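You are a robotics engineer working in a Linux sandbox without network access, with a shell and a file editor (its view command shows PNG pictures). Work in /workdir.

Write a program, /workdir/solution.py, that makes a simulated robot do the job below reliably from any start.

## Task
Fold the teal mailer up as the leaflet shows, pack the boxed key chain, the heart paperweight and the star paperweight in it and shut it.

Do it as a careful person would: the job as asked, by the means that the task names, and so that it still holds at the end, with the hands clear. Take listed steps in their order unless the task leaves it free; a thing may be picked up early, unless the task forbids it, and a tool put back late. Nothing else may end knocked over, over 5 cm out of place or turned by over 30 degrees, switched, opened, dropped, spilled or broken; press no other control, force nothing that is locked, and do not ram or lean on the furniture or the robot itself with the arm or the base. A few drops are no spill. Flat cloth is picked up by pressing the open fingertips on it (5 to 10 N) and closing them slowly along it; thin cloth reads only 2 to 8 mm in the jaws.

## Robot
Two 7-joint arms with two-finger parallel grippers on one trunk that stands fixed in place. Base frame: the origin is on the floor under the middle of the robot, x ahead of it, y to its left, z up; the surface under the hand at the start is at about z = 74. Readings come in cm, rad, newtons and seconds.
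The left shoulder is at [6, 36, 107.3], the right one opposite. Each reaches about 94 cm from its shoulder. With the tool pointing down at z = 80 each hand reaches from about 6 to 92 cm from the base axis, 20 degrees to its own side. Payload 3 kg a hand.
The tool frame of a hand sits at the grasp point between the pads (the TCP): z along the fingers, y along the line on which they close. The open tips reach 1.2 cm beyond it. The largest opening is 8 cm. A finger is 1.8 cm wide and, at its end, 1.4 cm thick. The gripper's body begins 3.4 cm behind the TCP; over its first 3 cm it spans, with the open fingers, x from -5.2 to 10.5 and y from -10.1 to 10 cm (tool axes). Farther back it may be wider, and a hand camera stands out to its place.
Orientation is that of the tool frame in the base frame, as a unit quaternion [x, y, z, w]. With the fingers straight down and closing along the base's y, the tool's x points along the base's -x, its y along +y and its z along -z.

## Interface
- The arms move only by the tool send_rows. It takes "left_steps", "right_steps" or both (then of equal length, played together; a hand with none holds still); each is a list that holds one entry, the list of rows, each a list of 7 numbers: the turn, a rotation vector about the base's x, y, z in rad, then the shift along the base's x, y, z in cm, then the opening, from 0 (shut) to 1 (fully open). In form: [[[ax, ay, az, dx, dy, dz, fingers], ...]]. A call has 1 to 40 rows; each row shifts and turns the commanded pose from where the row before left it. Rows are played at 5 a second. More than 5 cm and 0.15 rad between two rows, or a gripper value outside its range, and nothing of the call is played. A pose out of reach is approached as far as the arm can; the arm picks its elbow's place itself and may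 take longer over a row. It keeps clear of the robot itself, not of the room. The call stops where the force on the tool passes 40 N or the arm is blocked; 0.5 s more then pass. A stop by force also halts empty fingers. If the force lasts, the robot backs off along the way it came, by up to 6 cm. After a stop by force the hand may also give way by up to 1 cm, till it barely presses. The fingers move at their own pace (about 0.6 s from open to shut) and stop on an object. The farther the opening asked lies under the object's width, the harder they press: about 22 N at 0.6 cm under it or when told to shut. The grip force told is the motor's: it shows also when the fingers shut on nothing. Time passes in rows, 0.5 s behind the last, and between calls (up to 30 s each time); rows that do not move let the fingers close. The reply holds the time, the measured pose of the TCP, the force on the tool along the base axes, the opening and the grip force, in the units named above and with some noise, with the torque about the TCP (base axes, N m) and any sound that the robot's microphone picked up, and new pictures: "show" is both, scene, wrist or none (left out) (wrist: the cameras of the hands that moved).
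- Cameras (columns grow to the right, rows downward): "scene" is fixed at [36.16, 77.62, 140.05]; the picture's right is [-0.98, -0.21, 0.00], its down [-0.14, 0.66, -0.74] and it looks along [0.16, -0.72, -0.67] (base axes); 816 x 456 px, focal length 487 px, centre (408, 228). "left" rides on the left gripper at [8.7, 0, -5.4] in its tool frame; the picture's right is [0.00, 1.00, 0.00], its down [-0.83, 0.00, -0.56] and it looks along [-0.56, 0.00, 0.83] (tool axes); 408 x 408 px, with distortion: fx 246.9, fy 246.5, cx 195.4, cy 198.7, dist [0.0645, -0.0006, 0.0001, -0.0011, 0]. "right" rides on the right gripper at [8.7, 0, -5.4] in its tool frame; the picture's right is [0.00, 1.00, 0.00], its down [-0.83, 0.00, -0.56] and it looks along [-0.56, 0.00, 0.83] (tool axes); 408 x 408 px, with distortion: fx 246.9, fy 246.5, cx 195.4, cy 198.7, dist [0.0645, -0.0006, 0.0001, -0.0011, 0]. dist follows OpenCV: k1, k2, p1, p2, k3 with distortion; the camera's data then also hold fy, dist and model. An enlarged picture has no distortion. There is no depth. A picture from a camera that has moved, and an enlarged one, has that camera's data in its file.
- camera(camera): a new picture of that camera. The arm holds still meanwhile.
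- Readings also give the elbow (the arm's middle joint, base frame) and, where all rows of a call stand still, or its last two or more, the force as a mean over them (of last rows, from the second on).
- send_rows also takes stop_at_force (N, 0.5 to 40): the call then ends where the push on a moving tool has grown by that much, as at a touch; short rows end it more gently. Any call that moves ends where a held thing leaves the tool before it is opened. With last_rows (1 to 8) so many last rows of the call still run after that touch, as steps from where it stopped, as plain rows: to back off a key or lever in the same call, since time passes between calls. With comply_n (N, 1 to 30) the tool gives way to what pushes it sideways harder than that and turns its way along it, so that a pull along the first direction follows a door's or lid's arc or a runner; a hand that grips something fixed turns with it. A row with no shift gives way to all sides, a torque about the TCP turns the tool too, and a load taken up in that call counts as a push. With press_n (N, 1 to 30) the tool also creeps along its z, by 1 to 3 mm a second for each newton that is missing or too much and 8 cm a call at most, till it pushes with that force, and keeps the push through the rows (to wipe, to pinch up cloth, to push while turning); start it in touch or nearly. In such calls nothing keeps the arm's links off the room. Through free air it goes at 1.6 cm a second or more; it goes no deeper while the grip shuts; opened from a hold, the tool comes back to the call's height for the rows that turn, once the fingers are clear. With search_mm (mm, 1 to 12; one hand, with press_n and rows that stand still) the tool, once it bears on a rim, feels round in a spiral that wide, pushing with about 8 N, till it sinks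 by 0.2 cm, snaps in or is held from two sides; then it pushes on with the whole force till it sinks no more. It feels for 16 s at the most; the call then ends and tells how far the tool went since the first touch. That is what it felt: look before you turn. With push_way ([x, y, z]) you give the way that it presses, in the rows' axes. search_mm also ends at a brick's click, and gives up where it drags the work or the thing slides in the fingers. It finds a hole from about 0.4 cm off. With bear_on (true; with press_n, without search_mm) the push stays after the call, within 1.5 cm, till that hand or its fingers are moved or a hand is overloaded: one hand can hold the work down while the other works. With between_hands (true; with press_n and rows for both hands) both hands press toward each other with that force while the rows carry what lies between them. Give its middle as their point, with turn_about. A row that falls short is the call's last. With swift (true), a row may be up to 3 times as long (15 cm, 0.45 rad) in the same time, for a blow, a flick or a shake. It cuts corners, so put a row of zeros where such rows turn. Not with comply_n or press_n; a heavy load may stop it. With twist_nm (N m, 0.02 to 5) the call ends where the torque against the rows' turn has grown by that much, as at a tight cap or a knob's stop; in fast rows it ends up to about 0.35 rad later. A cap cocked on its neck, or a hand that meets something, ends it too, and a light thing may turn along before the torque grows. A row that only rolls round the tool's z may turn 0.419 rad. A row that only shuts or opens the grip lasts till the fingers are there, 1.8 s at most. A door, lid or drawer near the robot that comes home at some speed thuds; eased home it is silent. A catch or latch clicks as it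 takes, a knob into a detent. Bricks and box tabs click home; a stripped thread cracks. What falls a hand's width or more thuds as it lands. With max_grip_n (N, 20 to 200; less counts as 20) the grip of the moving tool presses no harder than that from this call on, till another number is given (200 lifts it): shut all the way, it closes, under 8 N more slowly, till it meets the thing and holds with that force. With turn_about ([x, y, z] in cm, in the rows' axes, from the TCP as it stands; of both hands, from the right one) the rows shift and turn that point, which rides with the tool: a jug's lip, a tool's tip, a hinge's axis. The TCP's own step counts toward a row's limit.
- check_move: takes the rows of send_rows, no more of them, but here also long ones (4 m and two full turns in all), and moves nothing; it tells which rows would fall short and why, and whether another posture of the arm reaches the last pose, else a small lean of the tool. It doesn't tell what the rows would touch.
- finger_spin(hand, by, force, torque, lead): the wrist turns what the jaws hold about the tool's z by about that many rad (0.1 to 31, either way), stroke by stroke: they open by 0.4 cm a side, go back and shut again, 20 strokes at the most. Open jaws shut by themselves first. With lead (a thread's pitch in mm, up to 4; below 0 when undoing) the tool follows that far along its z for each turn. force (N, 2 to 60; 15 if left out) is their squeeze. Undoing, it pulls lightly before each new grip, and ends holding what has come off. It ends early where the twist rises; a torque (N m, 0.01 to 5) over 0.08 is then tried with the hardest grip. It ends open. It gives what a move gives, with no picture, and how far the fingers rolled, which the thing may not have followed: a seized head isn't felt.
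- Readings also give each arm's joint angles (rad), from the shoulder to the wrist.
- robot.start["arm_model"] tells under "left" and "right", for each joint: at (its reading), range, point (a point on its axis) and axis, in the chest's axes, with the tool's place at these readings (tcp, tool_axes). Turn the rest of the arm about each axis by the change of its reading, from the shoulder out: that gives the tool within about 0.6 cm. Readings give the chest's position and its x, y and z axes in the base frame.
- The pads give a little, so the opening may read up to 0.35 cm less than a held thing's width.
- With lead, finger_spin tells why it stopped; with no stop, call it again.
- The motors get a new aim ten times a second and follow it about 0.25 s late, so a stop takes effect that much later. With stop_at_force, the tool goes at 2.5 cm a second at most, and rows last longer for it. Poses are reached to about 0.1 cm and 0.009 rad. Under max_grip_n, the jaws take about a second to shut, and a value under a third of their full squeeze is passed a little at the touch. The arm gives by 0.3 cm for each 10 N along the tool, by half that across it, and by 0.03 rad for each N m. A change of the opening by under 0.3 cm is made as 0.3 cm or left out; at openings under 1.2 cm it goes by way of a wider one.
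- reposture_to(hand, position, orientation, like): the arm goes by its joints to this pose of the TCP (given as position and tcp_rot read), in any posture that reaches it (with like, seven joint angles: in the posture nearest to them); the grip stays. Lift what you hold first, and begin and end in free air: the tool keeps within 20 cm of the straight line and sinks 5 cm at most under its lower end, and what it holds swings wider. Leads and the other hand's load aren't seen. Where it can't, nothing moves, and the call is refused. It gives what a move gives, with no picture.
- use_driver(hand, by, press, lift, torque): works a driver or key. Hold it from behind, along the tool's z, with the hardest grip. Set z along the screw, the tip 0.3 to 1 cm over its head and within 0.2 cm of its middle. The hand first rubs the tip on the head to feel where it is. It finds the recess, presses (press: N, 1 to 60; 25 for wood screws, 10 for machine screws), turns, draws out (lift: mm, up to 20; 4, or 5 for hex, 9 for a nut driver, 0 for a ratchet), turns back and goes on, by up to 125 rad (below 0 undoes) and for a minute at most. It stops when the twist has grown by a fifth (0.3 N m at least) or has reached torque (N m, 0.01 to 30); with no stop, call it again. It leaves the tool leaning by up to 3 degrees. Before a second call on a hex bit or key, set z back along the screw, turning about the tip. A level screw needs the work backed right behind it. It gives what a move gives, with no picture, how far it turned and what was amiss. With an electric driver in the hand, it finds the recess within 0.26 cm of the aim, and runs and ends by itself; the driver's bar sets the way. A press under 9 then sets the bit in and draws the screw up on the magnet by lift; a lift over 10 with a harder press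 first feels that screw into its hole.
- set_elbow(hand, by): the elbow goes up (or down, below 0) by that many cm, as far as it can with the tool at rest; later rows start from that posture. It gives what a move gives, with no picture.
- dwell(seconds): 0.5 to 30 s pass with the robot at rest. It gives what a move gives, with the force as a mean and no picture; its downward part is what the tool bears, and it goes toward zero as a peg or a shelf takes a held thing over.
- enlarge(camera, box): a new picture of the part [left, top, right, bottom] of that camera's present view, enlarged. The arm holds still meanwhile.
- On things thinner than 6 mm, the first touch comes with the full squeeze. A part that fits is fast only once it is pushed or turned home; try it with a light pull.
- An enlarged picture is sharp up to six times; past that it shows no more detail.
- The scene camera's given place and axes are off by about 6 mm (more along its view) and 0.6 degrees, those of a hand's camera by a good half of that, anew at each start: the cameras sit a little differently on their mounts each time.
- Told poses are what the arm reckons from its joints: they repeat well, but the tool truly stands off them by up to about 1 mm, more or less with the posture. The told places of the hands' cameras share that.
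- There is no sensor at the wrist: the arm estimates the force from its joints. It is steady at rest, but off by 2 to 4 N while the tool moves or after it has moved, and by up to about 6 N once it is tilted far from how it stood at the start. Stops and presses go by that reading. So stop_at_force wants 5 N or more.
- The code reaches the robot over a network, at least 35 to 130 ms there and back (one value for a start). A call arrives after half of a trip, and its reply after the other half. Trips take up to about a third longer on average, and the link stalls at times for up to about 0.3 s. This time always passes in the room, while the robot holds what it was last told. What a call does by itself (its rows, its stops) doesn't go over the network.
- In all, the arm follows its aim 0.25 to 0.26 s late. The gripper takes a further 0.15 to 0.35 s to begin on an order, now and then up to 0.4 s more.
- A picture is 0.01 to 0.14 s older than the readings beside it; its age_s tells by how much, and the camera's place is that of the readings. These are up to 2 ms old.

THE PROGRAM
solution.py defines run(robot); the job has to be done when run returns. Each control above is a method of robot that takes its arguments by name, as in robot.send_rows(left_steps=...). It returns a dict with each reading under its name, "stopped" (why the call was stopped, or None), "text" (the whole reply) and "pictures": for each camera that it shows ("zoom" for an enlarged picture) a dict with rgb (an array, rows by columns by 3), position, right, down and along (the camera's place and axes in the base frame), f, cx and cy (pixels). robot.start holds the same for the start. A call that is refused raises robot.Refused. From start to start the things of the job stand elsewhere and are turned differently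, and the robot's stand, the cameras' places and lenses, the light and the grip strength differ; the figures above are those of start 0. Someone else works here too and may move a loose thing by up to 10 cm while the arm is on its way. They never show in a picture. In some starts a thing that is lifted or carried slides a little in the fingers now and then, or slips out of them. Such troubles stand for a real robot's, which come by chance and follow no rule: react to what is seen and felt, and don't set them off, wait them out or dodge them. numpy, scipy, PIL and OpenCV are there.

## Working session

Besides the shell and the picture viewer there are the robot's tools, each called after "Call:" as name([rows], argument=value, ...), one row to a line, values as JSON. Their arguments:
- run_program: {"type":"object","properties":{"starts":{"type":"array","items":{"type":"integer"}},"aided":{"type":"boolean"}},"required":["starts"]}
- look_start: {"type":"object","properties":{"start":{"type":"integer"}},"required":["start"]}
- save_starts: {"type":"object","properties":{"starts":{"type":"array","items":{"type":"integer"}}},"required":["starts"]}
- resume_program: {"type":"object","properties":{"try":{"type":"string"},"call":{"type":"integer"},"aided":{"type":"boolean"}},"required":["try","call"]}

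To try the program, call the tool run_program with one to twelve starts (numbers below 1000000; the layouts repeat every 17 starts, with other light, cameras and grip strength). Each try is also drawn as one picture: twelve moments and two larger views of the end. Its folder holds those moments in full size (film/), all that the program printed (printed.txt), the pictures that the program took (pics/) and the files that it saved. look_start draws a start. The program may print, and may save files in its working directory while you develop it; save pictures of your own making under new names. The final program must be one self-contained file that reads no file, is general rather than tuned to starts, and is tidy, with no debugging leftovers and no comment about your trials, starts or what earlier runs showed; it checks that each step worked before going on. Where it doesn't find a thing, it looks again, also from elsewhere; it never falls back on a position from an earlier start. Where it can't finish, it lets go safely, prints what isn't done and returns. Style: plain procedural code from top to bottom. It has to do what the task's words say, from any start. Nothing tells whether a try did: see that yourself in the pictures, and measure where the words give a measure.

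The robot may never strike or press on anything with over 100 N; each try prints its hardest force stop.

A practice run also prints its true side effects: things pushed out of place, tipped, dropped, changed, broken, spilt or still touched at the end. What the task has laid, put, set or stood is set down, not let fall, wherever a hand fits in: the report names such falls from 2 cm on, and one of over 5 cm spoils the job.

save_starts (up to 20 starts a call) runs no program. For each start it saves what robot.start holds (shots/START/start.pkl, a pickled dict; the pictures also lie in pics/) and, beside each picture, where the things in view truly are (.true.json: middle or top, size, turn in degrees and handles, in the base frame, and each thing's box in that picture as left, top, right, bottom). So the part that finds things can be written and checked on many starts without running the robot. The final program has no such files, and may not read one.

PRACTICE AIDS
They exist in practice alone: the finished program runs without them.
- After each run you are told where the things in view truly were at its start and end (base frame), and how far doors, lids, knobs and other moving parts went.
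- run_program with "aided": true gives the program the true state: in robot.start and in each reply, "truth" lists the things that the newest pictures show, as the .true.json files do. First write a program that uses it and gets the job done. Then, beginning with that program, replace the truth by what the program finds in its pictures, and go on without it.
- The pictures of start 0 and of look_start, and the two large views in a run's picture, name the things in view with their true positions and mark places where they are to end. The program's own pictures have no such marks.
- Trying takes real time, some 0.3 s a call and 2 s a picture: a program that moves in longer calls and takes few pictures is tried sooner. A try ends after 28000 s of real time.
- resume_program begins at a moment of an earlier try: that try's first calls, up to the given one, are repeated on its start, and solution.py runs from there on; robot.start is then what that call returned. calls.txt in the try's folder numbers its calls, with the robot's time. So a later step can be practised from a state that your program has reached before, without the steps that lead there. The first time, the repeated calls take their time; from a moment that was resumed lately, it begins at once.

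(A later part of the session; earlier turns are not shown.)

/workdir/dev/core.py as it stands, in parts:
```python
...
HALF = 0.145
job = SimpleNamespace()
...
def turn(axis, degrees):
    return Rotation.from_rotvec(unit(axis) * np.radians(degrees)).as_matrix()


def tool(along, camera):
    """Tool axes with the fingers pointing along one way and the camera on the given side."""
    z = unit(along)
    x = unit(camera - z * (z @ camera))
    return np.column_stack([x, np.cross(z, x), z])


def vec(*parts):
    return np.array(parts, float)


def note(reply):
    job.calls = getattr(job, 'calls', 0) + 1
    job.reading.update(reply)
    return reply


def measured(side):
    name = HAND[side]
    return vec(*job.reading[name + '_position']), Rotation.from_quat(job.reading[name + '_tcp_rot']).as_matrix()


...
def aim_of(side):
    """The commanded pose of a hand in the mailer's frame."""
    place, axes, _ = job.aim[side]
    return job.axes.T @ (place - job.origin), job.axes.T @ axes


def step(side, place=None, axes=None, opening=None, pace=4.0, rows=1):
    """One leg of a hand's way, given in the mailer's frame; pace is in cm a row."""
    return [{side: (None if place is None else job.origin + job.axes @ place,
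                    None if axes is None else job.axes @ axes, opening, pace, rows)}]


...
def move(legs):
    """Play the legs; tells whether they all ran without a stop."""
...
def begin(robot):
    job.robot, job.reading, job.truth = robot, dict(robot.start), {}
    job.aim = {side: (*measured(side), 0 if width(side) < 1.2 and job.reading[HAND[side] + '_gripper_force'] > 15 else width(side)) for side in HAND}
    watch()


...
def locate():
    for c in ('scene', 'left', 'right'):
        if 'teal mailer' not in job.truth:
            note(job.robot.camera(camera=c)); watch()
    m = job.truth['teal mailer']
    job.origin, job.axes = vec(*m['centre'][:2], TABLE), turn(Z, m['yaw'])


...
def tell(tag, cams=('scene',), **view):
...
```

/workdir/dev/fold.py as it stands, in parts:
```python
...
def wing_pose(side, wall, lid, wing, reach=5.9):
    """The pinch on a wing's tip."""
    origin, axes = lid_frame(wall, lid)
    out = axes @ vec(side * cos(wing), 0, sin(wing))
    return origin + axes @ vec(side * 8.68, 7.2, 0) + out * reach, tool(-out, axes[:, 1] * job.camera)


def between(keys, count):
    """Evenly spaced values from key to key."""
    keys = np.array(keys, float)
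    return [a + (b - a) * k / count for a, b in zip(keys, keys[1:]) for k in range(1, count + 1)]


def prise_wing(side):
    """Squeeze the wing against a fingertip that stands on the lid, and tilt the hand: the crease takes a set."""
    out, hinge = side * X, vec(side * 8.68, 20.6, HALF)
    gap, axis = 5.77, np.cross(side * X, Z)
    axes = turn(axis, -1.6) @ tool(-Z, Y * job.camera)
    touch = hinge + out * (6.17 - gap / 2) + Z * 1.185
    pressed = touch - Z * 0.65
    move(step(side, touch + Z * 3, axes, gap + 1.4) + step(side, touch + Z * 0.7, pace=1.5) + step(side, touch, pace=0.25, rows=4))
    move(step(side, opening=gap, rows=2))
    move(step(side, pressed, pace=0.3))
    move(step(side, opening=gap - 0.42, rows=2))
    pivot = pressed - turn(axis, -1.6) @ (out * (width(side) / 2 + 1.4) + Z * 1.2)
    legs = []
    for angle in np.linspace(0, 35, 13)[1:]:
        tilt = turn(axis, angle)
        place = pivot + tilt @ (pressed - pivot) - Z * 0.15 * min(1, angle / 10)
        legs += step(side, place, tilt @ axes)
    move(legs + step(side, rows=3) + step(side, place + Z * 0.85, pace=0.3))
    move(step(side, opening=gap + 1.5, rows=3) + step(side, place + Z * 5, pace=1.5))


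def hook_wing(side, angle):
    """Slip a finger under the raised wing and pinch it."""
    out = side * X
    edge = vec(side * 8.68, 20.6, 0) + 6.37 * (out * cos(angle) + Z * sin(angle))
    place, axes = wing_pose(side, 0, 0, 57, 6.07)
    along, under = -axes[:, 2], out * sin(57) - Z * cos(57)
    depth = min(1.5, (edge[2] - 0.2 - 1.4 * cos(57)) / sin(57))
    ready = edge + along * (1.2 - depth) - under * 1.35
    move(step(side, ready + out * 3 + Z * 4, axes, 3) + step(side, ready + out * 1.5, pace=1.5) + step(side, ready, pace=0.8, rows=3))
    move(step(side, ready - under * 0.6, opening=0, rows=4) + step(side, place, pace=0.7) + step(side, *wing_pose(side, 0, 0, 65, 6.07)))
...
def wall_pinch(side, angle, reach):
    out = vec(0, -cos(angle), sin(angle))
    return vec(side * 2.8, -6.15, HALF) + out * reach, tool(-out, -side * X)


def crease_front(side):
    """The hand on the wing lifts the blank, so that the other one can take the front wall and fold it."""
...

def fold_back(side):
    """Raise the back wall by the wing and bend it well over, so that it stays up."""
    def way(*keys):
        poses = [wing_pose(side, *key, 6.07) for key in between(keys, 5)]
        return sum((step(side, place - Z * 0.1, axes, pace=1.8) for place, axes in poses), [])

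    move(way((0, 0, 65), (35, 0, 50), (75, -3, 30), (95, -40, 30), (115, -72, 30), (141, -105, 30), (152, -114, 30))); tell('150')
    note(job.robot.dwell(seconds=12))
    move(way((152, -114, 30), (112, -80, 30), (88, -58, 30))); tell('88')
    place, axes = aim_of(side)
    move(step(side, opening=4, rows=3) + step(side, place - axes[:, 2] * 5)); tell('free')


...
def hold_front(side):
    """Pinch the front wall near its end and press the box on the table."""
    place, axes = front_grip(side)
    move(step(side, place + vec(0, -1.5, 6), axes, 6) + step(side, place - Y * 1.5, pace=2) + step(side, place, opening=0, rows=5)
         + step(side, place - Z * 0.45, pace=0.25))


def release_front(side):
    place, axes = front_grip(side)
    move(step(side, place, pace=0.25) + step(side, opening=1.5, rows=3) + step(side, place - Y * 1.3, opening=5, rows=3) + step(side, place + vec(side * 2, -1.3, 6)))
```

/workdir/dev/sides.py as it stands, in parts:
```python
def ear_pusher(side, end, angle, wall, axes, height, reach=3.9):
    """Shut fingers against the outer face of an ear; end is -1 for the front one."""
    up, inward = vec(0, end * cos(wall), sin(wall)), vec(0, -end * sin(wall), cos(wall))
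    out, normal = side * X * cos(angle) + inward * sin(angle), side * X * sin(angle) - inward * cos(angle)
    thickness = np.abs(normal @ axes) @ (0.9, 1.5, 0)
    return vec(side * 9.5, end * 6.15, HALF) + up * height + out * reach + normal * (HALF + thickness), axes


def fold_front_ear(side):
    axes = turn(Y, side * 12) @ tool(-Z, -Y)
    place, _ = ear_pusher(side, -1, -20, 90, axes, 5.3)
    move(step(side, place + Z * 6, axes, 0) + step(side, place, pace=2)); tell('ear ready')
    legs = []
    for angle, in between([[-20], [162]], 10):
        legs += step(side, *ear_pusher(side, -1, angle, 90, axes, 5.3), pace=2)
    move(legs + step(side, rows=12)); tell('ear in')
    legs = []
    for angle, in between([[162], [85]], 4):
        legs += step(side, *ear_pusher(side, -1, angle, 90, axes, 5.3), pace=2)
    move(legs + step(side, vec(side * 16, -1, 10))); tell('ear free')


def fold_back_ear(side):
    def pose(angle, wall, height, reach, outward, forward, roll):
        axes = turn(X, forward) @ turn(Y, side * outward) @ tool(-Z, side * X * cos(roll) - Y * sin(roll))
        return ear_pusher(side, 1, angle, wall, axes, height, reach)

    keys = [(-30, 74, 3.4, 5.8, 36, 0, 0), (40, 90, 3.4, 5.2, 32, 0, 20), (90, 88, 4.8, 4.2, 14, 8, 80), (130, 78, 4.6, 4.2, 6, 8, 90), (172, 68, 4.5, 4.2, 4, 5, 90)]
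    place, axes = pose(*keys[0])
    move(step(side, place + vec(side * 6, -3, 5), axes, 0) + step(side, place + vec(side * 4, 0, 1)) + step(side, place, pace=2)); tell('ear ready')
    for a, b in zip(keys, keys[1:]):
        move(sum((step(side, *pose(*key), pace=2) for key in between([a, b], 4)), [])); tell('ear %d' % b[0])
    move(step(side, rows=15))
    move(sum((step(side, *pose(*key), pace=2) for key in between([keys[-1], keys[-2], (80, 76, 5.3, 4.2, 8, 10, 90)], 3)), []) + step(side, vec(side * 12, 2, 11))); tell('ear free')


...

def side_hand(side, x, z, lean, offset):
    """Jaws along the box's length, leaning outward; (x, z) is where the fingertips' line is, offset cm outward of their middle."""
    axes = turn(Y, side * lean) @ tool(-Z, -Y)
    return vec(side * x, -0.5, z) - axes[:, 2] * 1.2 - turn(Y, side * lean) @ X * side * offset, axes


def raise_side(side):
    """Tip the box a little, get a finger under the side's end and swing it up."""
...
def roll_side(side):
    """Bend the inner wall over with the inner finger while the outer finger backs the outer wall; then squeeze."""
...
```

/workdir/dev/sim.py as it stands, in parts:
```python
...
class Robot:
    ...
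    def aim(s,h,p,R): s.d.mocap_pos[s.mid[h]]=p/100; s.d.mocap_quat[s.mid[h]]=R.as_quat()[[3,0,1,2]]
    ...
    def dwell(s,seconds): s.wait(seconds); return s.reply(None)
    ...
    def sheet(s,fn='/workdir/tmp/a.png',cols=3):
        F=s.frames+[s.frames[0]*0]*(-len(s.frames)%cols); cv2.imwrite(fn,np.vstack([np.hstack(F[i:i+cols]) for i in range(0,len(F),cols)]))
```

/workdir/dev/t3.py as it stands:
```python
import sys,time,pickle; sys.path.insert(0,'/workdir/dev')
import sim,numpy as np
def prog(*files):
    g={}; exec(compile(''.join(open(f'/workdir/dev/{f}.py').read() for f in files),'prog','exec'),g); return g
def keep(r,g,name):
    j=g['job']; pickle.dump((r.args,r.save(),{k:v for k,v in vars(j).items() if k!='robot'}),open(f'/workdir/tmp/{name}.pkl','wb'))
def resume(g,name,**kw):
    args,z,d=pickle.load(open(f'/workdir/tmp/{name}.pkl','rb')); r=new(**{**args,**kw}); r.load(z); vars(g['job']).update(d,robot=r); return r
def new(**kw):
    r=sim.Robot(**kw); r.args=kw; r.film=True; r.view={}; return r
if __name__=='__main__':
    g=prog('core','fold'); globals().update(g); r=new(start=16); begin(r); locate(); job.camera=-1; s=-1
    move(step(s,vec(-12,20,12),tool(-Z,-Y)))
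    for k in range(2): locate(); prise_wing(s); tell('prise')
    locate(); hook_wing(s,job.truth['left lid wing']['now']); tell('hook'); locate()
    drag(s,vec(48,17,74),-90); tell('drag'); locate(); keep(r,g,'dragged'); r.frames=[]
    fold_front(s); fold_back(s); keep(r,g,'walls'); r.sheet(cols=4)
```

```bash
cd /workdir/dev; cat > t6.py <<'E'
from t3 import *
g=prog('core','fold','sides'); globals().update(g); r=resume(g,'ears',**eval('dict(%s)'%(sys.argv[1] if len(sys.argv)>1 else ''))); s=1
r.view=dict(eye=(22,-48,22),at=(8,0,7),f=430)
raise_side(s); keep(r,g,'raised'); roll_side(s); keep(r,g,'side1'); r.sheet(cols=4)
E
time python t6.py; cat ../runs/035_start16/calls.txt | tail -22 | cut -c1-200; tail -20 ../runs/035_start16/printed.txt
```

```text
#29 122 under: d -0.3,0.0,1.0 -0/4 | B77 lo2 | L 1,-0,2 w0.27 R 0,-0,-0 w6.50 R.shank>r inner wall:0
#30 124 down: d -0.2,0.0,0.1 0/0 | lo0 rfe92 ro11 rt6 ri6 | L -7,-0,12 w0.27 R 0,0,-0 w6.51 R.shank>r inner wall:0
#31 128 upright: d -0.2,0.0,0.1 0/0 | rbe92 ro90 | L -6,-0,11 w0.27 R 0,-0,1 w6.51 [arms 1.7]
#32 131 let go: d -0.2,0.0,0.1 0/0 | B75 ro49 rt0 ri0 | L -5,-0,10 w0.27 R 0,0,0 w3.30 
#33 134 90: d -0.2,0.0,0.1 0/0 | ro88 rt4 ri4 | L -5,-0,10 w0.27 R 0,-0,-0 w3.29 R.shank>r inner wall:2
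#34 136 150: d -0.2,0.0,0.1 0/0 | ro90 rt38 ri23 | L -5,-0,9 w0.27 R 1,-0,2 w3.28 
#35 136 180: d -0.2,0.0,0.1 0/0 | rbe98 rt61 ri31 | L -5,-0,9 w0.27 R 1,-0,5 w3.30 
#36 138 z 6.9: d -0.2,0.0,0.1 0/0 | rbe94 rt47 ri70 | L -5,-0,9 w0.27 R 0,-0,4 w3.32 
#37 139 z 5.8: d -0.2,0.0,0.1 0/0 | rbe91 rt42 ri88 | L -5,-0,9 w0.27 R -2,0,8 w3.36 
#38 140 z 4.7: d -0.2,0.0,0.1 0/0 | rbe89 rt38 ri99 | L -4,-0,9 w0.27 R -4,0,14 w3.42 
#39 141 z 3.6: d -0.2,0.0,0.1 0/0 | ri107 | L -4,-0,8 w0.27 R -6,0,16 w3.48 
#40 142 w 2.6: d -0.1,0.0,0.1 0/0 | rt36 ri112 | L -1,-0,8 w0.27 R -9,-0,10 w3.14 
#41 144 w 2.0: d 0.0,0.0,0.1 -0/0 | ri116 | L 1,0,8 w0.27 R -10,-1,7 w2.73 
#42 145 w 1.4: d 0.1,0.0,0.1 -0/0 | rt41 ri119 | L 3,0,8 w0.27 R -10,-1,6 w2.24 
#43 146 squeezed: d 0.1,0.0,0.1 -0/0 | B76 rfe90 rt48 ri125 | L 3,0,8 w0.27 R -4,-1,4 w1.26 

#44 148 pressed: d 0.1,0.0,0.1 -0/0 | rt53 ri122 | L 3,0,7 w0.27 R -1,-1,29 w1.11 

#45 150 open: d 0.1,0.1,0.2 -0/0 | lid-63 ro51 rt30 ri74 | L 4,1,7 w0.27 R 0,0,0 w2.50 R.palm>r wall top:7
33 53.3 s send_rows
34 53.4 s camera
35 55.1 s send_rows
36 55.2 s camera
37 57.8 s send_rows
38 58.0 s camera
39 59.6 s send_rows
40 59.7 s camera
41 66.0 s send_rows
42 66.1 s camera
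43 67.4 s send_rows
44 67.5 s camera
45 68.8 s send_rows
46 68.9 s camera
47 73.6 s send_rows
48 73.7 s camera
49 76.8 s send_rows
50 76.9 s camera
51 83.5 s send_rows
52 83.7 s camera
53 99.3 s dwell
54 99.4 s camera
#2  67 147: d 0.0,0.0,0.1 0/0 | lw28 F88 lbe-12 B143 lid-106 | L -7,8,18 w0.25 R 2,-4,11 w0.29 
#4  69 153: d 0.0,0.0,0.1 0/0 | lbe-24 B148 lid-110 | L -8,11,25 w0.25 R 1,-3,10 w0.29 
#6  74 held: d 0.0,0.0,0.1 0/0 | lbe-34 rw5 lid-112 | L -7,7,19 w0.25 R 2,-4,12 w0.29 
#8  77 90: d 0.1,0.1,0.1 -1/0 | lbe-15 B93 lid-71 | L -1,-0,8 w0.23 R 1,-4,12 w0.29 
#10  84 open: d 0.2,0.3,0.1 -2/0 | lw33 B76 lid-67 | L 0,0,1 w6.97 R 1,-3,10 w0.27 
#12  99 later: d 0.2,0.4,0.2 -2/0 |  | L 0,0,1 w6.97 R 0,-2,10 w0.27 
real	0m9.221s
user	0m9.014s
sys	0m0.097s
```

```bash
cd /workdir/dev; cat > m2.py <<'E'


def run(robot):
    begin(robot); locate(); job.camera = -1; s = side = -1
    def way(*keys):
        poses = [wing_pose(side, *key, 6.07) for key in between(keys, 3)]
        return sum((step(side, place - Z * 0.1, axes, pace=1.8) for place, axes in poses), [])
    job.aim[s] = (job.origin + job.axes @ (wing_pose(side, 153, -115, 30, 6.07)[0] - Z * 0.1), *job.aim[s][1:])
    print(job.axes.T @ (job.aim[s][0] - measured(s)[0]))
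    job.aim[s] = (measured(s)[0] + job.axes @ vec(0.3, -0.3, -0.7), *job.aim[s][1:])
    print(np.round(aim_of(s)[0], 2), np.round(wing_pose(side, 153, -115, 30, 6.07)[0], 2))
    keys = [(153, -115, 30), (158, -112, 28), (163, -110, 26), (168, -110, 24), (173, -110, 22), (178, -110, 20)]
    for a, b in zip(keys, keys[1:]):
        move(way(a, b) + step(side, rows=5)); tell('%d' % b[0], ('scene', 'left'))
    note(robot.dwell(seconds=10)); tell('held')
    move(way(keys[-1], (150, -105, 30), (112, -80, 30), (92, -62, 30))); tell('92')
    place, axes = aim_of(side)
    move(step(side, opening=4, rows=3) + step(side, place - axes[:, 2] * 5)); tell('free', ('scene', 'left'))
E
cat > t7.py <<'E'
from t3 import *
g=prog('core','fold'); globals().update(g); r=resume(g,'dragged'); s=side=-1
crease_front(s); hold_front(-s); r.frames=[]; r.view=dict(eye=(-50,-5,25),at=(0,4,5))
def way(*keys):
    poses = [wing_pose(side, *key, 6.07) for key in between(keys, 4)]
    return sum((step(side, place - Z * 0.1, axes, pace=1.8) for place, axes in poses), [])
move(way((0, 0, 65), (35, 0, 50), (75, -3, 30), (95, -40, 30), (115, -72, 30), (141, -105, 30), (153, -115, 30))); tell('150')
keys = [(153, -115, 30), (158, -112, 28), (163, -110, 26), (168, -110, 24), (173, -110, 22), (178, -110, 20)]
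for a, b in zip(keys, keys[1:]):
    move(way(a, b) + step(side, rows=5)); tell('%d' % b[0])
move(way(keys[-1], (150, -105, 30), (112, -80, 30), (92, -62, 30))); tell('92')
place, axes = aim_of(side)
move(step(side, opening=4, rows=3) + step(side, place - axes[:, 2] * 5)); tell('free'); r.sheet(cols=4)
E
python t7.py; ls ../runs/035_start16 ../runs/035_start16/*/ | head -60
```

```text
#2  38 lowered: d -0.0,0.1,1.3 0/7 | F2 B4 lid3 | L -1,-0,4 w0.27 R -0,-0,-0 w4.01 R.shank>front wall:0
#3  40 pinched: d -0.0,-0.2,0.6 0/4 | F46 lid-0 | L -0,-6,5 w0.27 R -1,4,0 w0.28 R.shank>front wall:4
#4  46 122: d 0.1,0.2,0.5 0/4 | F120 | L -0,3,4 w0.27 R 1,-5,1 w0.27 [arms 2.8]
#5  48 released: d -0.0,0.0,0.2 0/0 | F69 B-0 | L 0,-1,3 w0.27 R 0,0,0 w4.00 
#7  59 150: d -0.0,-0.1,0.1 0/0 | F90 B148 lid-111 lbe-32 lw28 rbe-28 | L -8,4,13 w0.27 R -0,-1,13 w0.27 
#8  61 158: d -0.0,-0.1,0.1 0/0 | B152 lid-106 lbe-41 lw26 | L -8,5,17 w0.27 R -0,-1,13 w0.27 
#9  64 163: d -0.0,-0.1,0.1 0/0 | B155 lid-102 lbe-49 lw24 rbe-30 | L -7,6,21 w0.27 R -0,-3,12 w0.27 R.palm>r lid wing:3
#10  66 168: d -0.0,-0.0,0.1 0/0 | F88 B159 lbe-55 lw22 | L -6,9,26 w0.27 R 1,-7,11 w0.28 R.palm>r lid wing:6
#11  68 173: d -0.0,0.1,0.1 1/0 | F86 B160 lid-100 lbe-59 lw20 | L -5,11,33 w0.27 R 3,-8,11 w0.28 R.palm>r lid wing:9 L.cam>l inner wall:6
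stopped: force 40 N in row 1
#12  69 STOP: d -0.0,0.1,0.2 1/0 | B155 lid-92 lbe-49 rbe-31 rw-4 | L -3,5,18 w0.27 R -0,-1,2 w0.27 R.palm>r lid wing:10 L.cam>l inner wall:10
../runs/035_start16:
calls.txt
film
film.png
pics
printed.txt
solution.py

../runs/035_start16/film/:
00_66s.png
01_66s.png
02_67s.png
03_69s.png
04_74s.png
05_77s.png
06_77s.png
07_84s.png
08_84s.png
09_99s.png
10_99s.png
11_99s.png

../runs/035_start16/pics/:
055_scene.json
055_scene.png
057_scene.json
057_scene.png
059_scene.json
059_scene.png
061_scene.json
061_scene.png
063_scene.json
063_scene.png
066_scene.json
066_scene.png
069_scene.json
069_scene.pngTraceback (most recent call last):
  File "/workdir/dev/t7.py", line 10, in <module>
    move(way(a, b) + step(side, rows=5)); tell('%d' % b[0])
    ~~~~^^^^^^^^^^^^^^^^^^^^^^^^^^^^^^^^
  File "prog", line 104, in move
Failed: stop
```

```bash
cd /workdir/dev; cat > m2.py <<'E'


def run(robot):
    begin(robot); locate(); job.camera = -1; s = side = -1
    def way(*keys):
        poses = [wing_pose(side, *key, 6.07) for key in between(keys, 5)]
        return sum((step(side, place - Z * 0.1, axes, pace=1.8) for place, axes in poses), [])
    for k in range(3):
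        note(robot.dwell(seconds=25)); tell('held', ('scene', 'left'))
    job.aim[s] = (job.aim[s][0] - job.axes @ vec(-0.2, 0.3, 0.6), *job.aim[s][1:])
    move(way((150, -112, 30), (112, -80, 30), (94, -62, 30))); tell('94')
    place, axes = aim_of(side)
    move(step(side, opening=1.3, rows=4) + step(side, opening=4, rows=6) + step(side, place - axes[:, 2] * 5)); tell('free', ('scene', 'left'))
    note(robot.dwell(seconds=20)); tell('later', ('scene', 'left'))
E
cat core.py fold.py sides.py m2.py > ../solution.py; head -5 ../runs/036_start16/printed.txt
```

```text
#3  85 88: d 0.1,0.2,0.1 -1/0 | lw30 F88 lbe-18 rw5 B90 lid-60 | L 1,1,2 w0.23 R 0,-4,12 w0.29 
#5  91 upright: d 0.1,0.4,0.2 -2/0 | lw5 rw1 lid-10 rbe-14 | L 2,0,1 w0.23 R -0,-1,10 w0.27 
#7  93 free: d 0.1,0.4,0.2 -2/0 | B85 | L 1,1,1 w4.03 R -2,0,8 w0.29 
#9  97 ear ready: d 0.1,0.4,0.2 -2/0 |  | L -0,-1,0 w0.00 R -0,-1,10 w0.27 
#11 102 ear in: d 0.1,0.4,0.2 -2/0 | lid-16 lfe165 | L -5,3,-2 w0.00 R 4,-3,12 w0.27 
```

Call:
resume_program(try="035_start16", call=48, aided=true)

```text
start 16: the program ran to its end; ended at 179 s after 17 calls; force stops 0; side effects: mailer front is still touched; picture: runs/038_start16/film.png
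truly, at the start (base frame, cm): teal mailer middle [47.7, 18.1, 74.1], turned -97.0 degrees; boxed key chain middle [43.9, -17.2, 74.8], turned -28.0 degrees; teal mailer inside top [48.1, 18.1, 74.3], turned -97.0 degrees; heart paperweight middle [59.8, -3.9, 74.8], turned 58.0 degrees; star paperweight middle [68.2, -5.8, 74.8], turned -126.0 degrees; teal mailer left back ear middle [58.7, 29.2, 74.1], turned to 0.0 degrees (shut 90.0, open 0.0); teal mailer back wall middle [57.4, 17.0, 74.1], turned to -0.0 degrees (shut 90.0, open 0.0); teal mailer left lid wing middle [68.3, 27.2, 74.1], turned to 0.0 degrees (shut 90.0, open 0.0); teal mailer left outer wall middle [49.2, 31.5, 74.1], turned to 0.0 degrees (shut 90.0, open 0.0); teal mailer lid middle [67.0, 15.8, 74.1], turned to -0.0 degrees (shut 90.0, open 0.0); teal mailer left wall top middle [49.7, 35.5, 74.1], turned to 0.0 degrees (shut 90.0, open 0.0); teal mailer left inner wall middle [50.2, 39.4, 74.1], turned to 0.0 degrees (shut 90.0, open 0.0); teal mailer tuck flap middle [76.2, 14.7, 74.1], turned to -0.0 degrees (shut 90.0, open 0.0); teal mailer left front ear middle [39.5, 31.4, 74.1], turned to -0.0 degrees (shut 90.0, open 0.0); teal mailer right back ear middle [55.8, 4.8, 74.1], turned to 0.0 degrees (shut 90.0, open 0.0); teal mailer right lid wing middle [65.6, 4.5, 74.1], turned to 0.0 degrees (shut 90.0, open 0.0)
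truly, at the end (base frame, cm): teal mailer middle [48.1, 16.9, 74.1], turned -91.0 degrees; teal mailer inside top [48.5, 16.9, 74.3], turned -91.0 degrees; teal mailer right front ear middle [41.6, 4.7, 77.7], turned to 0.2 degrees (shut 90.0, open 0.0); teal mailer front wall middle [41.7, 17.0, 77.8], turned to 87.1 degrees (shut 90.0, open 0.0); teal mailer left lid wing middle [61.4, 27.7, 84.2], turned to 33.2 degrees (shut 90.0, open 0.0); teal mailer right outer wall middle [47.9, 3.4, 74.2], turned to 0.0 degrees (shut 90.0, open 0.0); teal mailer left back ear middle [56.0, 28.9, 77.4], turned to -18.3 degrees (shut 90.0, open 0.0); teal mailer right wall top middle [47.8, -0.6, 74.2], turned to 0.5 degrees (shut 90.0, open 0.0); teal mailer back wall middle [55.0, 16.8, 77.7], turned to 77.5 degrees (shut 90.0, open 0.0); teal mailer right back ear middle [55.4, 4.6, 77.4], turned to -14.0 degrees (shut 90.0, open 0.0); teal mailer right inner wall middle [47.7, -4.5, 74.2], turned to 0.4 degrees (shut 90.0, open 0.0); teal mailer left wall top middle [48.3, 34.4, 74.2], turned to -0.0 degrees (shut 90.0, open 0.0); teal mailer left inner wall middle [48.4, 38.3, 74.2], turned to -0.0 degrees (shut 90.0, open 0.0); teal mailer left outer wall middle [48.3, 30.4, 74.2], turned to 0.0 degrees (shut 90.0, open 0.0); teal mailer left front ear middle [41.9, 29.2, 77.7], turned to 0.0 degrees (shut 90.0, open 0.0); teal mailer lid middle [61.6, 16.7, 82.7], turned to -63.3 degrees (shut 90.0, open 0.0)
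truly, parts that move: teal mailer left back ear turns from 90 (shut) to 0 (open) degrees: 0 at the start, -35.8 to 0 on the way, -18.3 at the end; teal mailer back wall turns from 90 (shut) to 0 (open) degrees: -0 at the start, -0 to 149.8 on the way, 77.5 at the end; teal mailer left lid wing turns from 90 (shut) to 0 (open) degrees: 0 at the start, 0 to 33.2 on the way, 33.2 at the end; teal mailer left outer wall turns from 90 (shut) to 0 (open) degrees: 0 at the start, 0 to 0 on the way, 0 at the end; teal mailer lid turns from 90 (shut) to 0 (open) degrees: -0 at the start, -112.4 to -0 on the way, -63.3 at the end; teal mailer left wall top turns from 90 (shut) to 0 (open) degrees: 0 at the start, 0 to 0 on the way, -0 at the end; teal mailer left inner wall turns from 90 (shut) to 0 (open) degrees: 0 at the start, 0 to 0 on the way, -0 at the end; teal mailer tuck flap turns from 90 (shut) to 0 (open) degrees: -0 at the start, -0 to 0.9 on the way, 0.9 at the end
#3  99 held: d 0.0,0.0,0.1 0/0 | lw28 F88 lbe-36 rw6 rbe-29 B150 lid-112 | L -6,6,18 w0.23 R 3,-4,12 w0.29 
#6 125 held: d 0.0,0.0,0.1 0/0 |  | L -6,6,18 w0.23 R 4,-4,12 w0.29 
#9 151 held: d 0.1,-0.0,0.1 0/0 |  | L -6,6,17 w0.23 R 4,-4,12 w0.29 
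#11 154 94: d 0.1,0.1,0.2 -1/0 | lw31 lbe-18 rbe-14 B95 lid-63 | L 2,0,0 w0.23 R 1,-3,11 w0.29 
#14 158 free: d 0.2,0.3,0.1 -2/0 | lw33 B78 | L -0,-0,0 w4.03 R -1,-2,10 w0.27 
#17 179 later: d 0.2,0.4,0.1 -2/0 |  | L -1,-1,0 w4.03 R -3,-1,7 w0.27
```

```bash
cd /workdir; cat runs/036_start16/printed.txt | cut -c1-220; echo; tail -22 runs/033_start16/printed.txt | cut -c1-200
```

```text
#3  85 88: d 0.1,0.2,0.1 -1/0 | lw30 F88 lbe-18 rw5 B90 lid-60 | L 1,1,2 w0.23 R 0,-4,12 w0.29 
#5  91 upright: d 0.1,0.4,0.2 -2/0 | lw5 rw1 lid-10 rbe-14 | L 2,0,1 w0.23 R -0,-1,10 w0.27 
#7  93 free: d 0.1,0.4,0.2 -2/0 | B85 | L 1,1,1 w4.03 R -2,0,8 w0.29 
#9  97 ear ready: d 0.1,0.4,0.2 -2/0 |  | L -0,-1,0 w0.00 R -0,-1,10 w0.27 
#11 102 ear in: d 0.1,0.4,0.2 -2/0 | lid-16 lfe165 | L -5,3,-2 w0.00 R 4,-3,12 w0.27 
#13 104 ear free: d 0.1,0.4,0.1 -2/0 | lfe92 | L 0,-1,0 w0.00 R 4,-2,12 w0.27 
#15 108 ear ready: d 0.3,0.5,0.1 -3/0 | lbe-15 B89 lid-18 | L -1,1,-0 w0.00 R 5,-2,12 w0.27 
#17 110 ear 35: d -0.1,0.1,0.3 0/1 | lbe23 lo-4 lt3 B104 | L -5,8,1 w0.00 R 8,-3,14 w0.29 
#19 112 ear 90: d 0.2,0.5,0.2 -3/1 | lw59 lbe85 lo-2 lt1 B88 | L -4,0,-0 w0.00 R 4,-2,12 w0.27 
#21 114 ear 125: d 0.3,0.5,0.3 -3/1 | lw92 lbe115 B83 | L -3,-0,-1 w0.00 R 4,-2,12 w0.27 
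#23 115 ear 165: d 0.4,0.8,0.2 -5/0 | lw128 lbe153 B68 lid-22 | L -3,-0,-1 w0.00 R 1,-1,10 w0.29 
#26 120 ear free: d 0.2,0.5,0.1 -3/0 | lw71 lbe85 lo0 | L 0,0,1 w0.00 R 2,-1,11 w0.27 
#28 124 round wing: d 0.2,0.5,0.1 -2/0 |  | L -2,1,2 w7.99 R 1,-1,10 w0.27 
#30 130 up: d 0.2,0.5,0.1 -2/0 |  | L -0,1,2 w0.00 R 2,-1,9 w0.27 
#32 134 stands: d 0.2,0.5,0.1 -2/0 |  | L -1,1,2 w4.00 R 1,-1,10 w0.27 
#35 140 under: d 0.4,0.4,1.0 -2/4 | ro2 B71 rt2 rbe-10 | L -1,-1,-0 w6.50 R -2,1,3 w0.29 
#37 142 down: d -0.0,0.4,0.1 -2/0 | lo12 lt6 ro0 li5 | L -1,-1,-2 w6.52 R 5,1,10 w0.29 
#39 148 upright: d -0.1,0.5,0.1 -2/0 | lbe91 lo90 lt9 li8 | L -2,-1,1 w6.52 R 2,0,8 w0.27 
#41 150 let go: d -0.4,0.4,0.3 -1/1 | lbe85 lo45 lt1 li1 | L -0,-0,0 w3.29 R -1,-2,11 w0.27 
#43 154 90: d -0.1,0.4,0.2 -2/0 | lbe89 lo90 lt7 li6 | L -1,-1,-0 w3.29 R -0,-1,8 w0.29 
#45 156 150: d -0.1,0.4,0.2 -2/0 | lbe97 lt48 li15 | L -2,-1,1 w3.28 R 0,-1,9 w0.27 
#47 157 180: d -0.1,0.4,0.1 -2/0 | lbe101 lt58 li24 | L -5,-9,24 w3.29 R 0,0,8 w0.27 
stopped: stopped in row 3 (left hand): the force on the tool passed its limit at 46 N (the readings are from after the stop); the commanded pose is now the measured one
#49 158 STOP: d -0.1,0.6,0.1 -2/0 | li28 | L -0,-1,3 w3.29 R 1,-3,5 w0.29 
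Traceback (most recent call last):
  File "solution.py", line 383, in run
    fold_front_ear(s); fold_back_ear(s); raise_back(s); relocate(); raise_side(s); roll_side(s)
                                                                                   ~~~~~~~~~^^^
  File "solution.py", line 364, in roll_side
    move(step(side, *side_hand(side, 5.3, z, lean, -3.05), pace=0.4)); tell('z %.1f' % z)
    ~~~~^^^^^^^^^^^^^^^^^^^^^^^^^^^^^^^^^^^^^^^^^^^^^^^^^^^^^^^^^^^^^
  File "solution.py", line 104, in move
    tell('STOP'); raise Failed('stop')
                  ^^^^^^^^^^^^^^^^^^^^
<run_path>.Failed: stop

#57 128 upright: d 0.0,0.3,0.1 -1/0 | lbe91 lo90 | L -1,-0,-0 w6.53 R 4,0,10 w0.27 
#59 130 let go: d 0.0,0.3,0.1 -1/0 | lbe83 lo45 lt2 li1 | L 1,0,-0 w3.33 R 1,-0,11 w0.27 
#61 134 90: d 0.0,0.3,0.1 -1/0 | lbe89 lo89 lt5 li4 | L -1,-2,-0 w3.31 R 1,1,10 w0.27 
#63 135 150: d 0.1,0.3,0.1 -1/0 | lbe98 lo91 lt48 li13 | L -3,-1,2 w3.31 R 2,-0,10 w0.27 
#65 136 180: d 0.1,0.3,0.1 -1/0 | li48 | L -3,-2,7 w3.31 R 1,0,11 w0.27 
stopped: stopped in row 4 (left hand): the force on the tool passed its limit at 45 N (the readings are from after the stop); the commanded pose is now the measured one
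#67 139 STOP: d 0.1,0.4,0.1 -1/0 | lbe94 lt30 li89 | L -1,-0,6 w3.40 R 1,1,-1 w0.29 
Traceback (most recent call last):
  File "solution.py", line 378, in run
    fold_front_ear(s); fold_back_ear(s); raise_back(s); relocate(); raise_side(s); roll_side(s)
                                                                                   ~~~~~~~~~^^^
  File "solution.py", line 360, in roll_side
    move(bend(5.3, 6, 8) + bend(5.3, 3.6, 0)); tell('240')
    ~~~~^^^^^^^^^^^^^^^^^^^^^^^^^^^^^^^^^^^^^
  File "solution.py", line 104, in move
    tell('STOP'); raise Failed('stop')
                  ^^^^^^^^^^^^^^^^^^^^
<run_path>.Failed: stop
```

```bash
cd /workdir/dev
python - <<'E'
s=open('fold.py').read()
a=s.index("    legs = []\n    for angle, in between([[52], [122]], 9):"); b=s.index("def fold_back")
s=s[:a]+'''    legs = []
    for angle, in between([[52], [122]], 9):
        legs += step(other, *wall_pinch(side, angle, 6.5))
    move(legs); tell('122')

    def press(angle, lean, opening=3):
        axes = turn(X, -lean) @ tool(-Z, -side * X)
        edge = vec(side * 2.8, -6.15, HALF) + turn(X, -angle) @ vec(0, -5.5, -HALF)
        return step(other, edge + turn(X, -lean) @ vec(0, opening / 2, 1.2), axes, opening, pace=1)

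    move(press(122, 32) + step(other, rows=2) + sum((press(*key) for key in between([(122, 32), (140, 5)], 4)), [])); tell('140')
    for angle in (146, 152, 158, 164, 170, 174):
        move(press(angle, 5)); tell('%d' % angle)
    move(step(other, rows=30)); tell('held')
    move(sum((press(*key) for key in between([(170, 5), (95, 0)], 8)), []) + step(other, vec(side * 2.8, -5, 12))); tell('released')


'''+s[b:]
a=s.index("    move(way((0, 0, 65), (35, 0, 50)"); b=s.index("    place, axes = aim_of(side)\n    move(step(side, opening=4, rows=3) + step(side, place - axes[:, 2] * 5)); tell('free')")
s=s[:a]+"""    move(way((0, 0, 65), (35, 0, 50), (75, -3, 30), (95, -40, 30), (115, -72, 30), (138, -100, 30)) + step(side, rows=15)); tell('138')
    move(way((138, -100, 30), (110, -76, 50), (85, -52, 95)) + step(side, rows=5) + way((85, -52, 95), (80, -52, 60))); tell('80')
"""+s[b:]
s=s.replace("""    move(step(side, place + vec(0, -1.5, 6), axes, 6) + step(side, place - Y * 1.5, pace=2) + step(side, place, opening=0, rows=5)""","""    move(step(side, place + Z * 6, axes, 5) + step(side, place, pace=2) + step(side, opening=0, rows=4)""")
s=s.replace("""step(side, opening=1.5, rows=3) + step(side, place - Y * 1.3, opening=5, rows=3) + step(side, place + vec(side * 2, -1.3, 6)))""","""step(side, opening=3, rows=4) + step(side, place + vec(side * 1.5, 0, 6)))""")
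open('fold.py','w').write(s)
E
cat > t4.py <<'E'
from t3 import *
g=prog('core','fold'); globals().update(g); r=resume(g,'dragged',**eval('dict(%s)'%(sys.argv[1] if len(sys.argv)>1 else ''))); s=-1
r.view=dict(eye=(-45,-35,35))
crease_front(s); hold_front(-s); tell('holds'); fold_back(s); keep(r,g,'walls'); r.frames=r.frames[2:4]+r.frames[9:]; r.sheet(cols=4)
E
python t4.py
```

```text
#2  38 lowered: d -0.0,0.1,1.3 0/7 | F2 B4 lid3 | L -1,-0,4 w0.27 R -0,-0,-0 w4.01 R.shank>front wall:0
#3  40 pinched: d -0.0,-0.2,0.6 0/4 | F46 lid-0 | L -0,-6,5 w0.27 R -1,4,0 w0.28 R.shank>front wall:4
#4  42 122: d 0.1,0.2,0.6 0/4 | F119 | L -0,3,4 w0.27 R 1,-6,1 w0.27 [arms 2.8]
#5  44 140: d 0.1,0.3,0.2 1/1 | F137 B1 lfe-2 rfe-2 | L -1,4,4 w0.27 R 0,-4,1 w3.09 [arms 2.7]
#6  45 146: d 0.1,0.3,0.2 1/0 | F141 lfe-10 rfe-10 | L -1,4,4 w0.27 R 0,-7,4 w3.16 
#7  46 152: d 0.1,0.3,0.1 1/0 | F146 lfe-24 rfe-24 | L -1,4,4 w0.27 R 0,-8,8 w3.18 
#8  47 158: d 0.1,0.3,0.1 1/0 | F153 lfe-43 rfe-43 | L -1,4,4 w0.27 R 0,-5,6 w3.13 
#9  48 164: d 0.1,0.3,0.1 1/0 | F160 lfe-58 rfe-58 | L -1,4,4 w0.27 R 0,-4,6 w3.10 
#10  48 170: d 0.1,0.3,0.1 1/0 | F167 lfe-71 rfe-71 | L -1,4,4 w0.27 R 0,-3,6 w3.08 
#11  49 174: d 0.1,0.3,0.1 1/0 | F171 lfe-79 rfe-79 | L -1,4,4 w0.27 R 0,-2,6 w3.07 
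#12  56 held: d 0.1,0.3,0.1 1/0 |  | L -1,3,3 w0.27 R 0,-2,5 w3.05 
#13  58 released: d 0.1,0.2,0.2 1/0 | F101 lfe-47 rfe-47 | L -1,2,3 w0.27 R 0,0,0 w3.00 
#14  62 holds: d 0.1,0.1,0.2 1/0 | F89 | L 0,-1,3 w0.27 R -1,2,13 w0.27 
#16  72 138: d 0.1,-0.0,0.1 1/0 | B135 lid-98 lfe-44 lw29 rfe-44 | L -5,-0,5 w0.27 R -0,1,11 w0.27 
#17  77 80: d 0.2,0.1,0.1 0/0 | B78 lid-50 lw60 | L -1,0,1 w0.27 R -0,1,10 w0.27 [arms 0.5] [l q6 0.4]
#18  79 free: d 0.2,0.1,0.2 0/0 | B69 lw53 | L 0,0,0 w4.00 R -0,1,10 w0.27 
```

```bash
cd /workdir/dev; python - <<'E'
s=open('sides.py').read()
s=s.replace("ear_pusher(side, -1, -20, 90, axes, 5.3)","ear_pusher(side, -1, -62, 90, axes, 5.3)").replace("between([[-20], [162]], 10)","between([[-62], [162]], 12)")
a=s.index("def fold_back_ear"); b=s.index("def side_hand")
s=s[:a]+'''def back_hand(side, x, y, opening, pace=1.5, z=3.8):
    """From the side, jaws across the back wall; (x, y) is where the front finger's pad is."""
    return step(side, vec(side * x, y + opening / 2, z), turn(Y, side * 60) @ tool(-Z, -side * X), opening, pace)


def fold_back_ear(side, opening):
    """Push the ear round with the front finger and squeeze it against the back wall."""
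    move(back_hand(side, 22, 10.8, 0, 4, 9) + back_hand(side, 19, 10.8, 0, 3) + back_hand(side, 15.2, 10.8, 0)); tell('ear ready')
    move(back_hand(side, 15.2, 7, 0) + back_hand(side, 14, 4, 0)); tell('ear 40')
    move(back_hand(side, 12.4, 2.8, 6.5, 0.5) + step(side, rows=2) + back_hand(side, 9.5, 2.8, 6.5, 1)); tell('ear 100')
    move(back_hand(side, 7.9, 3.6, 5.5, 1)); tell('ear 130')
    move(back_hand(side, 7.9, 6.0 - opening * 0.8, opening, 0.4) + step(side, rows=10)); tell('ear squeezed')


def release_back(side):
    move(back_hand(side, 7.9, 4, 4, 0.5) + back_hand(side, 12.5, 3, 6, 2) + back_hand(side, 19, 3, 6, 4, 8)); tell('ear free')


'''+s[b:]
open('sides.py','w').write(s)
E
cat > t5.py <<'E'
from t3 import *
g=prog('core','fold','sides'); globals().update(g); r=resume(g,'walls',**eval('dict(%s)'%(sys.argv[1] if len(sys.argv)>1 else ''))); s=-1
r.view=dict(eye=(-15,-40,50),at=(0,4,6))
move(step(s,vec(s*17,-3,18),turn(Y,s*12)@tool(-Z,-Y)))
fold_front_ear(s); fold_back_ear(s,0); move(back_hand(s,7.9,6,0,.2,3.4)); release_front(-s); fold_back_ear(-s,0); move(back_hand(-s,7.9,6,0,.2,3.4)); release_back(s); keep(r,g,'ears'); r.frames=r.frames[2:]; r.sheet(cols=4)
E
python t5.py
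```

```text
#20  82 ear ready: d 0.2,0.1,0.2 0/0 | lid-52 | L 0,0,0 w-0.32 R -0,1,9 w0.27 [l q4 0.6]
#21  88 ear in: d 0.2,0.1,0.2 0/0 | B67 lfe161 lw50 rfe-42 | L -1,1,-0 w-0.33 R 0,1,8 w0.27 L.shank>l front ear:1 [arms 2.5] [l q4 1.1]
#22  90 ear free: d 0.2,0.1,0.2 0/0 | lid-54 lfe95 | L 0,0,0 w-0.32 R 0,1,8 w0.27 
#23  94 ear ready: d 0.2,0.1,0.2 0/0 |  | L 0,0,0 w-0.32 R 0,1,7 w0.27 
#24  96 ear 40: d 0.1,-0.1,0.2 1/0 | B86 lfe93 lbe49 lw48 | L -0,1,-0 w-0.33 R 0,1,7 w0.27 
#25  98 ear 100: d 0.1,-0.0,0.2 1/0 | B71 lbe109 | L -1,0,0 w6.50 R 0,1,7 w0.27 
#26  99 ear 130: d 0.2,0.1,0.1 0/0 | B67 lbe128 | L -1,-0,0 w5.50 R 0,1,7 w0.27 
#27 102 ear squeezed: d 0.2,0.0,0.1 0/0 | B90 lid-73 lbe180 | L -1,3,2 w0.28 R 1,1,6 w0.27 L.bracket>l lid wing:1
#30 112 ear ready: d 0.2,-0.0,0.2 0/0 | F92 lfe90 | L -1,2,13 w0.28 R -0,0,1 w-0.32 L.bracket>l lid wing:1 R.bump>heart paperweight:1
#31 113 ear 40: d -0.1,-0.4,0.2 -2/0 | rbe41 | L -1,1,12 w0.28 R 1,1,-0 w-0.33 L.bracket>l lid wing:1
#32 116 ear 100: d 0.1,-0.2,0.2 -0/0 | rbe118 rw14 | L -2,1,12 w0.28 R 3,-0,-1 w6.50 L.bracket>l lid wing:3 R.palm>r lid wing:3
#33 117 ear 130: d 0.3,0.1,0.4 1/1 | rbe140 rw18 | L -4,3,13 w0.28 R 4,-1,-1 w5.52 L.bracket>l lid wing:3 R.palm>r lid wing:4
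#34 120 ear squeezed: d 0.1,-0.1,0.3 -0/1 | rbe180 rw22 | L -3,2,13 w0.28 R 2,-0,-1 w0.28 L.bracket>l lid wing:3 R.palm>r lid wing:5
#36 123 ear free: d -0.0,-0.1,0.2 -1/0 | lbe107 | L 0,0,0 w6.00 R 1,0,2 w0.28 L.bracket>l lid wing:2 R.palm>r lid wing:3 R.bracket>r lid wing:4
```

View /workdir/tmp/a.png

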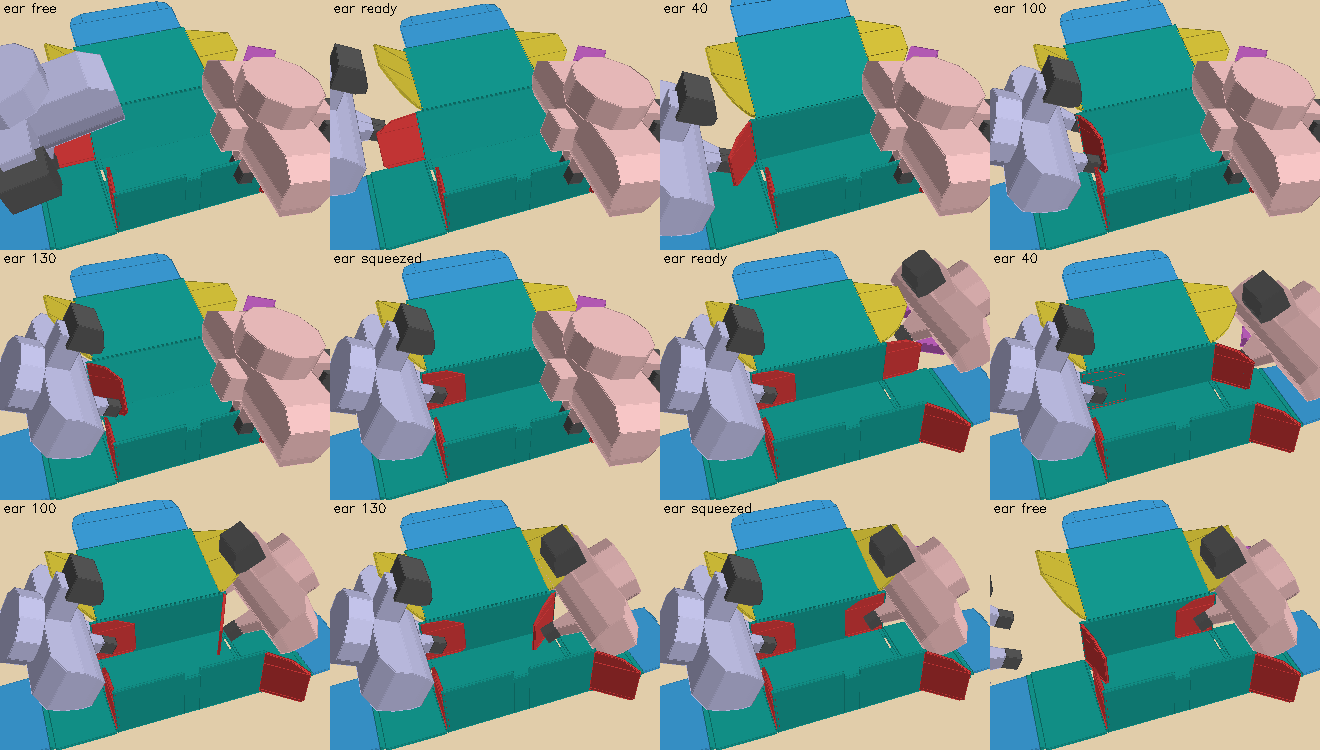

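```bash
cd /workdir/dev; cat > t6.py <<'E'
from t3 import *
g=prog('core','fold','sides'); globals().update(g); r=resume(g,'ears',**eval('dict(%s)'%(sys.argv[1] if len(sys.argv)>1 else ''))); s=-1
r.view=dict(eye=(-22,-48,22),at=(-8,0,7),f=430)
move(back_hand(-s,7.9,6,0,.2,3.0))
raise_side(s); keep(r,g,'raised'); roll_side(s); keep(r,g,'side1'); r.sheet(cols=4)
E
time python t6.py
```

```text
#39 129 under: d 0.3,-0.2,0.7 0/3 | lid-70 lbe105 lo2 rfe-40 rw19 ro3 | L -0,0,-0 w6.51 R 0,-0,-0 w0.28 R.palm>r lid wing:3 R.bracket>r lid wing:4 L.shank>l inner wall:0
#40 131 down: d 0.2,-0.2,0.2 0/0 | lo11 lt6 li5 ro0 | L 0,0,-0 w6.50 R 6,-0,12 w0.28 R.palm>r lid wing:3 R.bracket>r lid wing:4 L.shank>l inner wall:0
#41 135 upright: d 0.2,-0.2,0.2 0/0 | lw47 lo89 lt8 li7 | L -0,0,1 w6.51 R 6,-0,12 w0.28 R.palm>r lid wing:4 R.bracket>r lid wing:4
#42 138 let go: d 0.2,-0.2,0.2 0/0 | lbe104 lo48 lt0 li0 | L 0,0,0 w3.30 R 6,-0,12 w0.28 R.palm>r lid wing:4 R.bracket>r lid wing:4
#43 141 90: d 0.2,-0.2,0.2 0/0 | lo88 lt4 li4 | L -0,0,-0 w3.29 R 6,-0,11 w0.28 R.palm>r lid wing:4 R.bracket>r lid wing:4 L.shank>l inner wall:24
#44 142 150: d 0.2,-0.2,0.1 0/0 | lo90 lt38 li23 | L -2,0,2 w3.28 R 6,-0,11 w0.28 R.palm>r lid wing:3 R.bracket>r lid wing:4
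#45 143 180: d 0.2,-0.2,0.1 0/0 | lt58 li36 | L -2,0,5 w3.28 R 6,-0,11 w0.28 R.palm>r lid wing:3 R.bracket>r lid wing:4
#46 144 z 6.9: d 0.2,-0.2,0.1 0/0 | lt67 li50 | L -0,0,3 w3.31 R 6,-0,11 w0.28 R.palm>r lid wing:3 R.bracket>r lid wing:4
#47 146 z 5.8: d 0.2,-0.2,0.1 0/0 | lbe97 lo88 lt75 li57 | L 0,0,2 w3.33 R 6,-0,11 w0.28 R.palm>r lid wing:3 R.bracket>r lid wing:4
#48 147 z 4.7: d 0.2,-0.2,0.1 0/0 | lbe94 li70 | L 1,-0,2 w3.32 R 6,-0,11 w0.28 R.palm>r lid wing:4 R.bracket>r lid wing:4
#49 148 z 3.6: d 0.2,-0.2,0.1 0/0 | lt71 li81 | L 1,-0,1 w3.32 R 5,-0,11 w0.28 R.palm>r lid wing:3 R.bracket>r lid wing:4
#50 149 w 2.6: d 0.2,-0.2,0.1 0/0 | lbe91 lt69 li89 | L 2,0,1 w2.64 R 4,-0,10 w0.28 R.palm>r lid wing:3 R.bracket>r lid wing:4
#51 150 w 2.0: d 0.1,-0.2,0.1 0/0 | lt66 li98 | L 3,0,1 w2.07 R 3,-0,10 w0.28 R.palm>r lid wing:3 R.bracket>r lid wing:4
#52 152 w 1.4: d 0.1,-0.2,0.1 0/0 | lo89 lt63 li107 | L 4,0,1 w1.61 R 2,-0,10 w0.28 R.palm>r lid wing:3 R.bracket>r lid wing:4
#53 153 squeezed: d 0.1,-0.2,0.1 0/0 | li117 | L 2,0,0 w0.90 R 2,-0,10 w0.28 R.palm>r lid wing:3 R.bracket>r lid wing:4

#54 155 pressed: d 0.1,-0.2,0.1 0/0 | lt60 li119 | L 2,0,27 w0.89 R 2,-0,10 w0.28 R.palm>r lid wing:3 R.bracket>r lid wing:4

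#55 157 open: d 0.0,-0.2,0.2 0/0 | lo48 lt42 li69 | L 0,0,0 w2.50 R 1,-0,10 w0.28 R.palm>r lid wing:4 R.bracket>r lid wing:4 L.palm>l wall top:9
real	0m8.310s
user	0m8.269s
sys	0m0.106s
```

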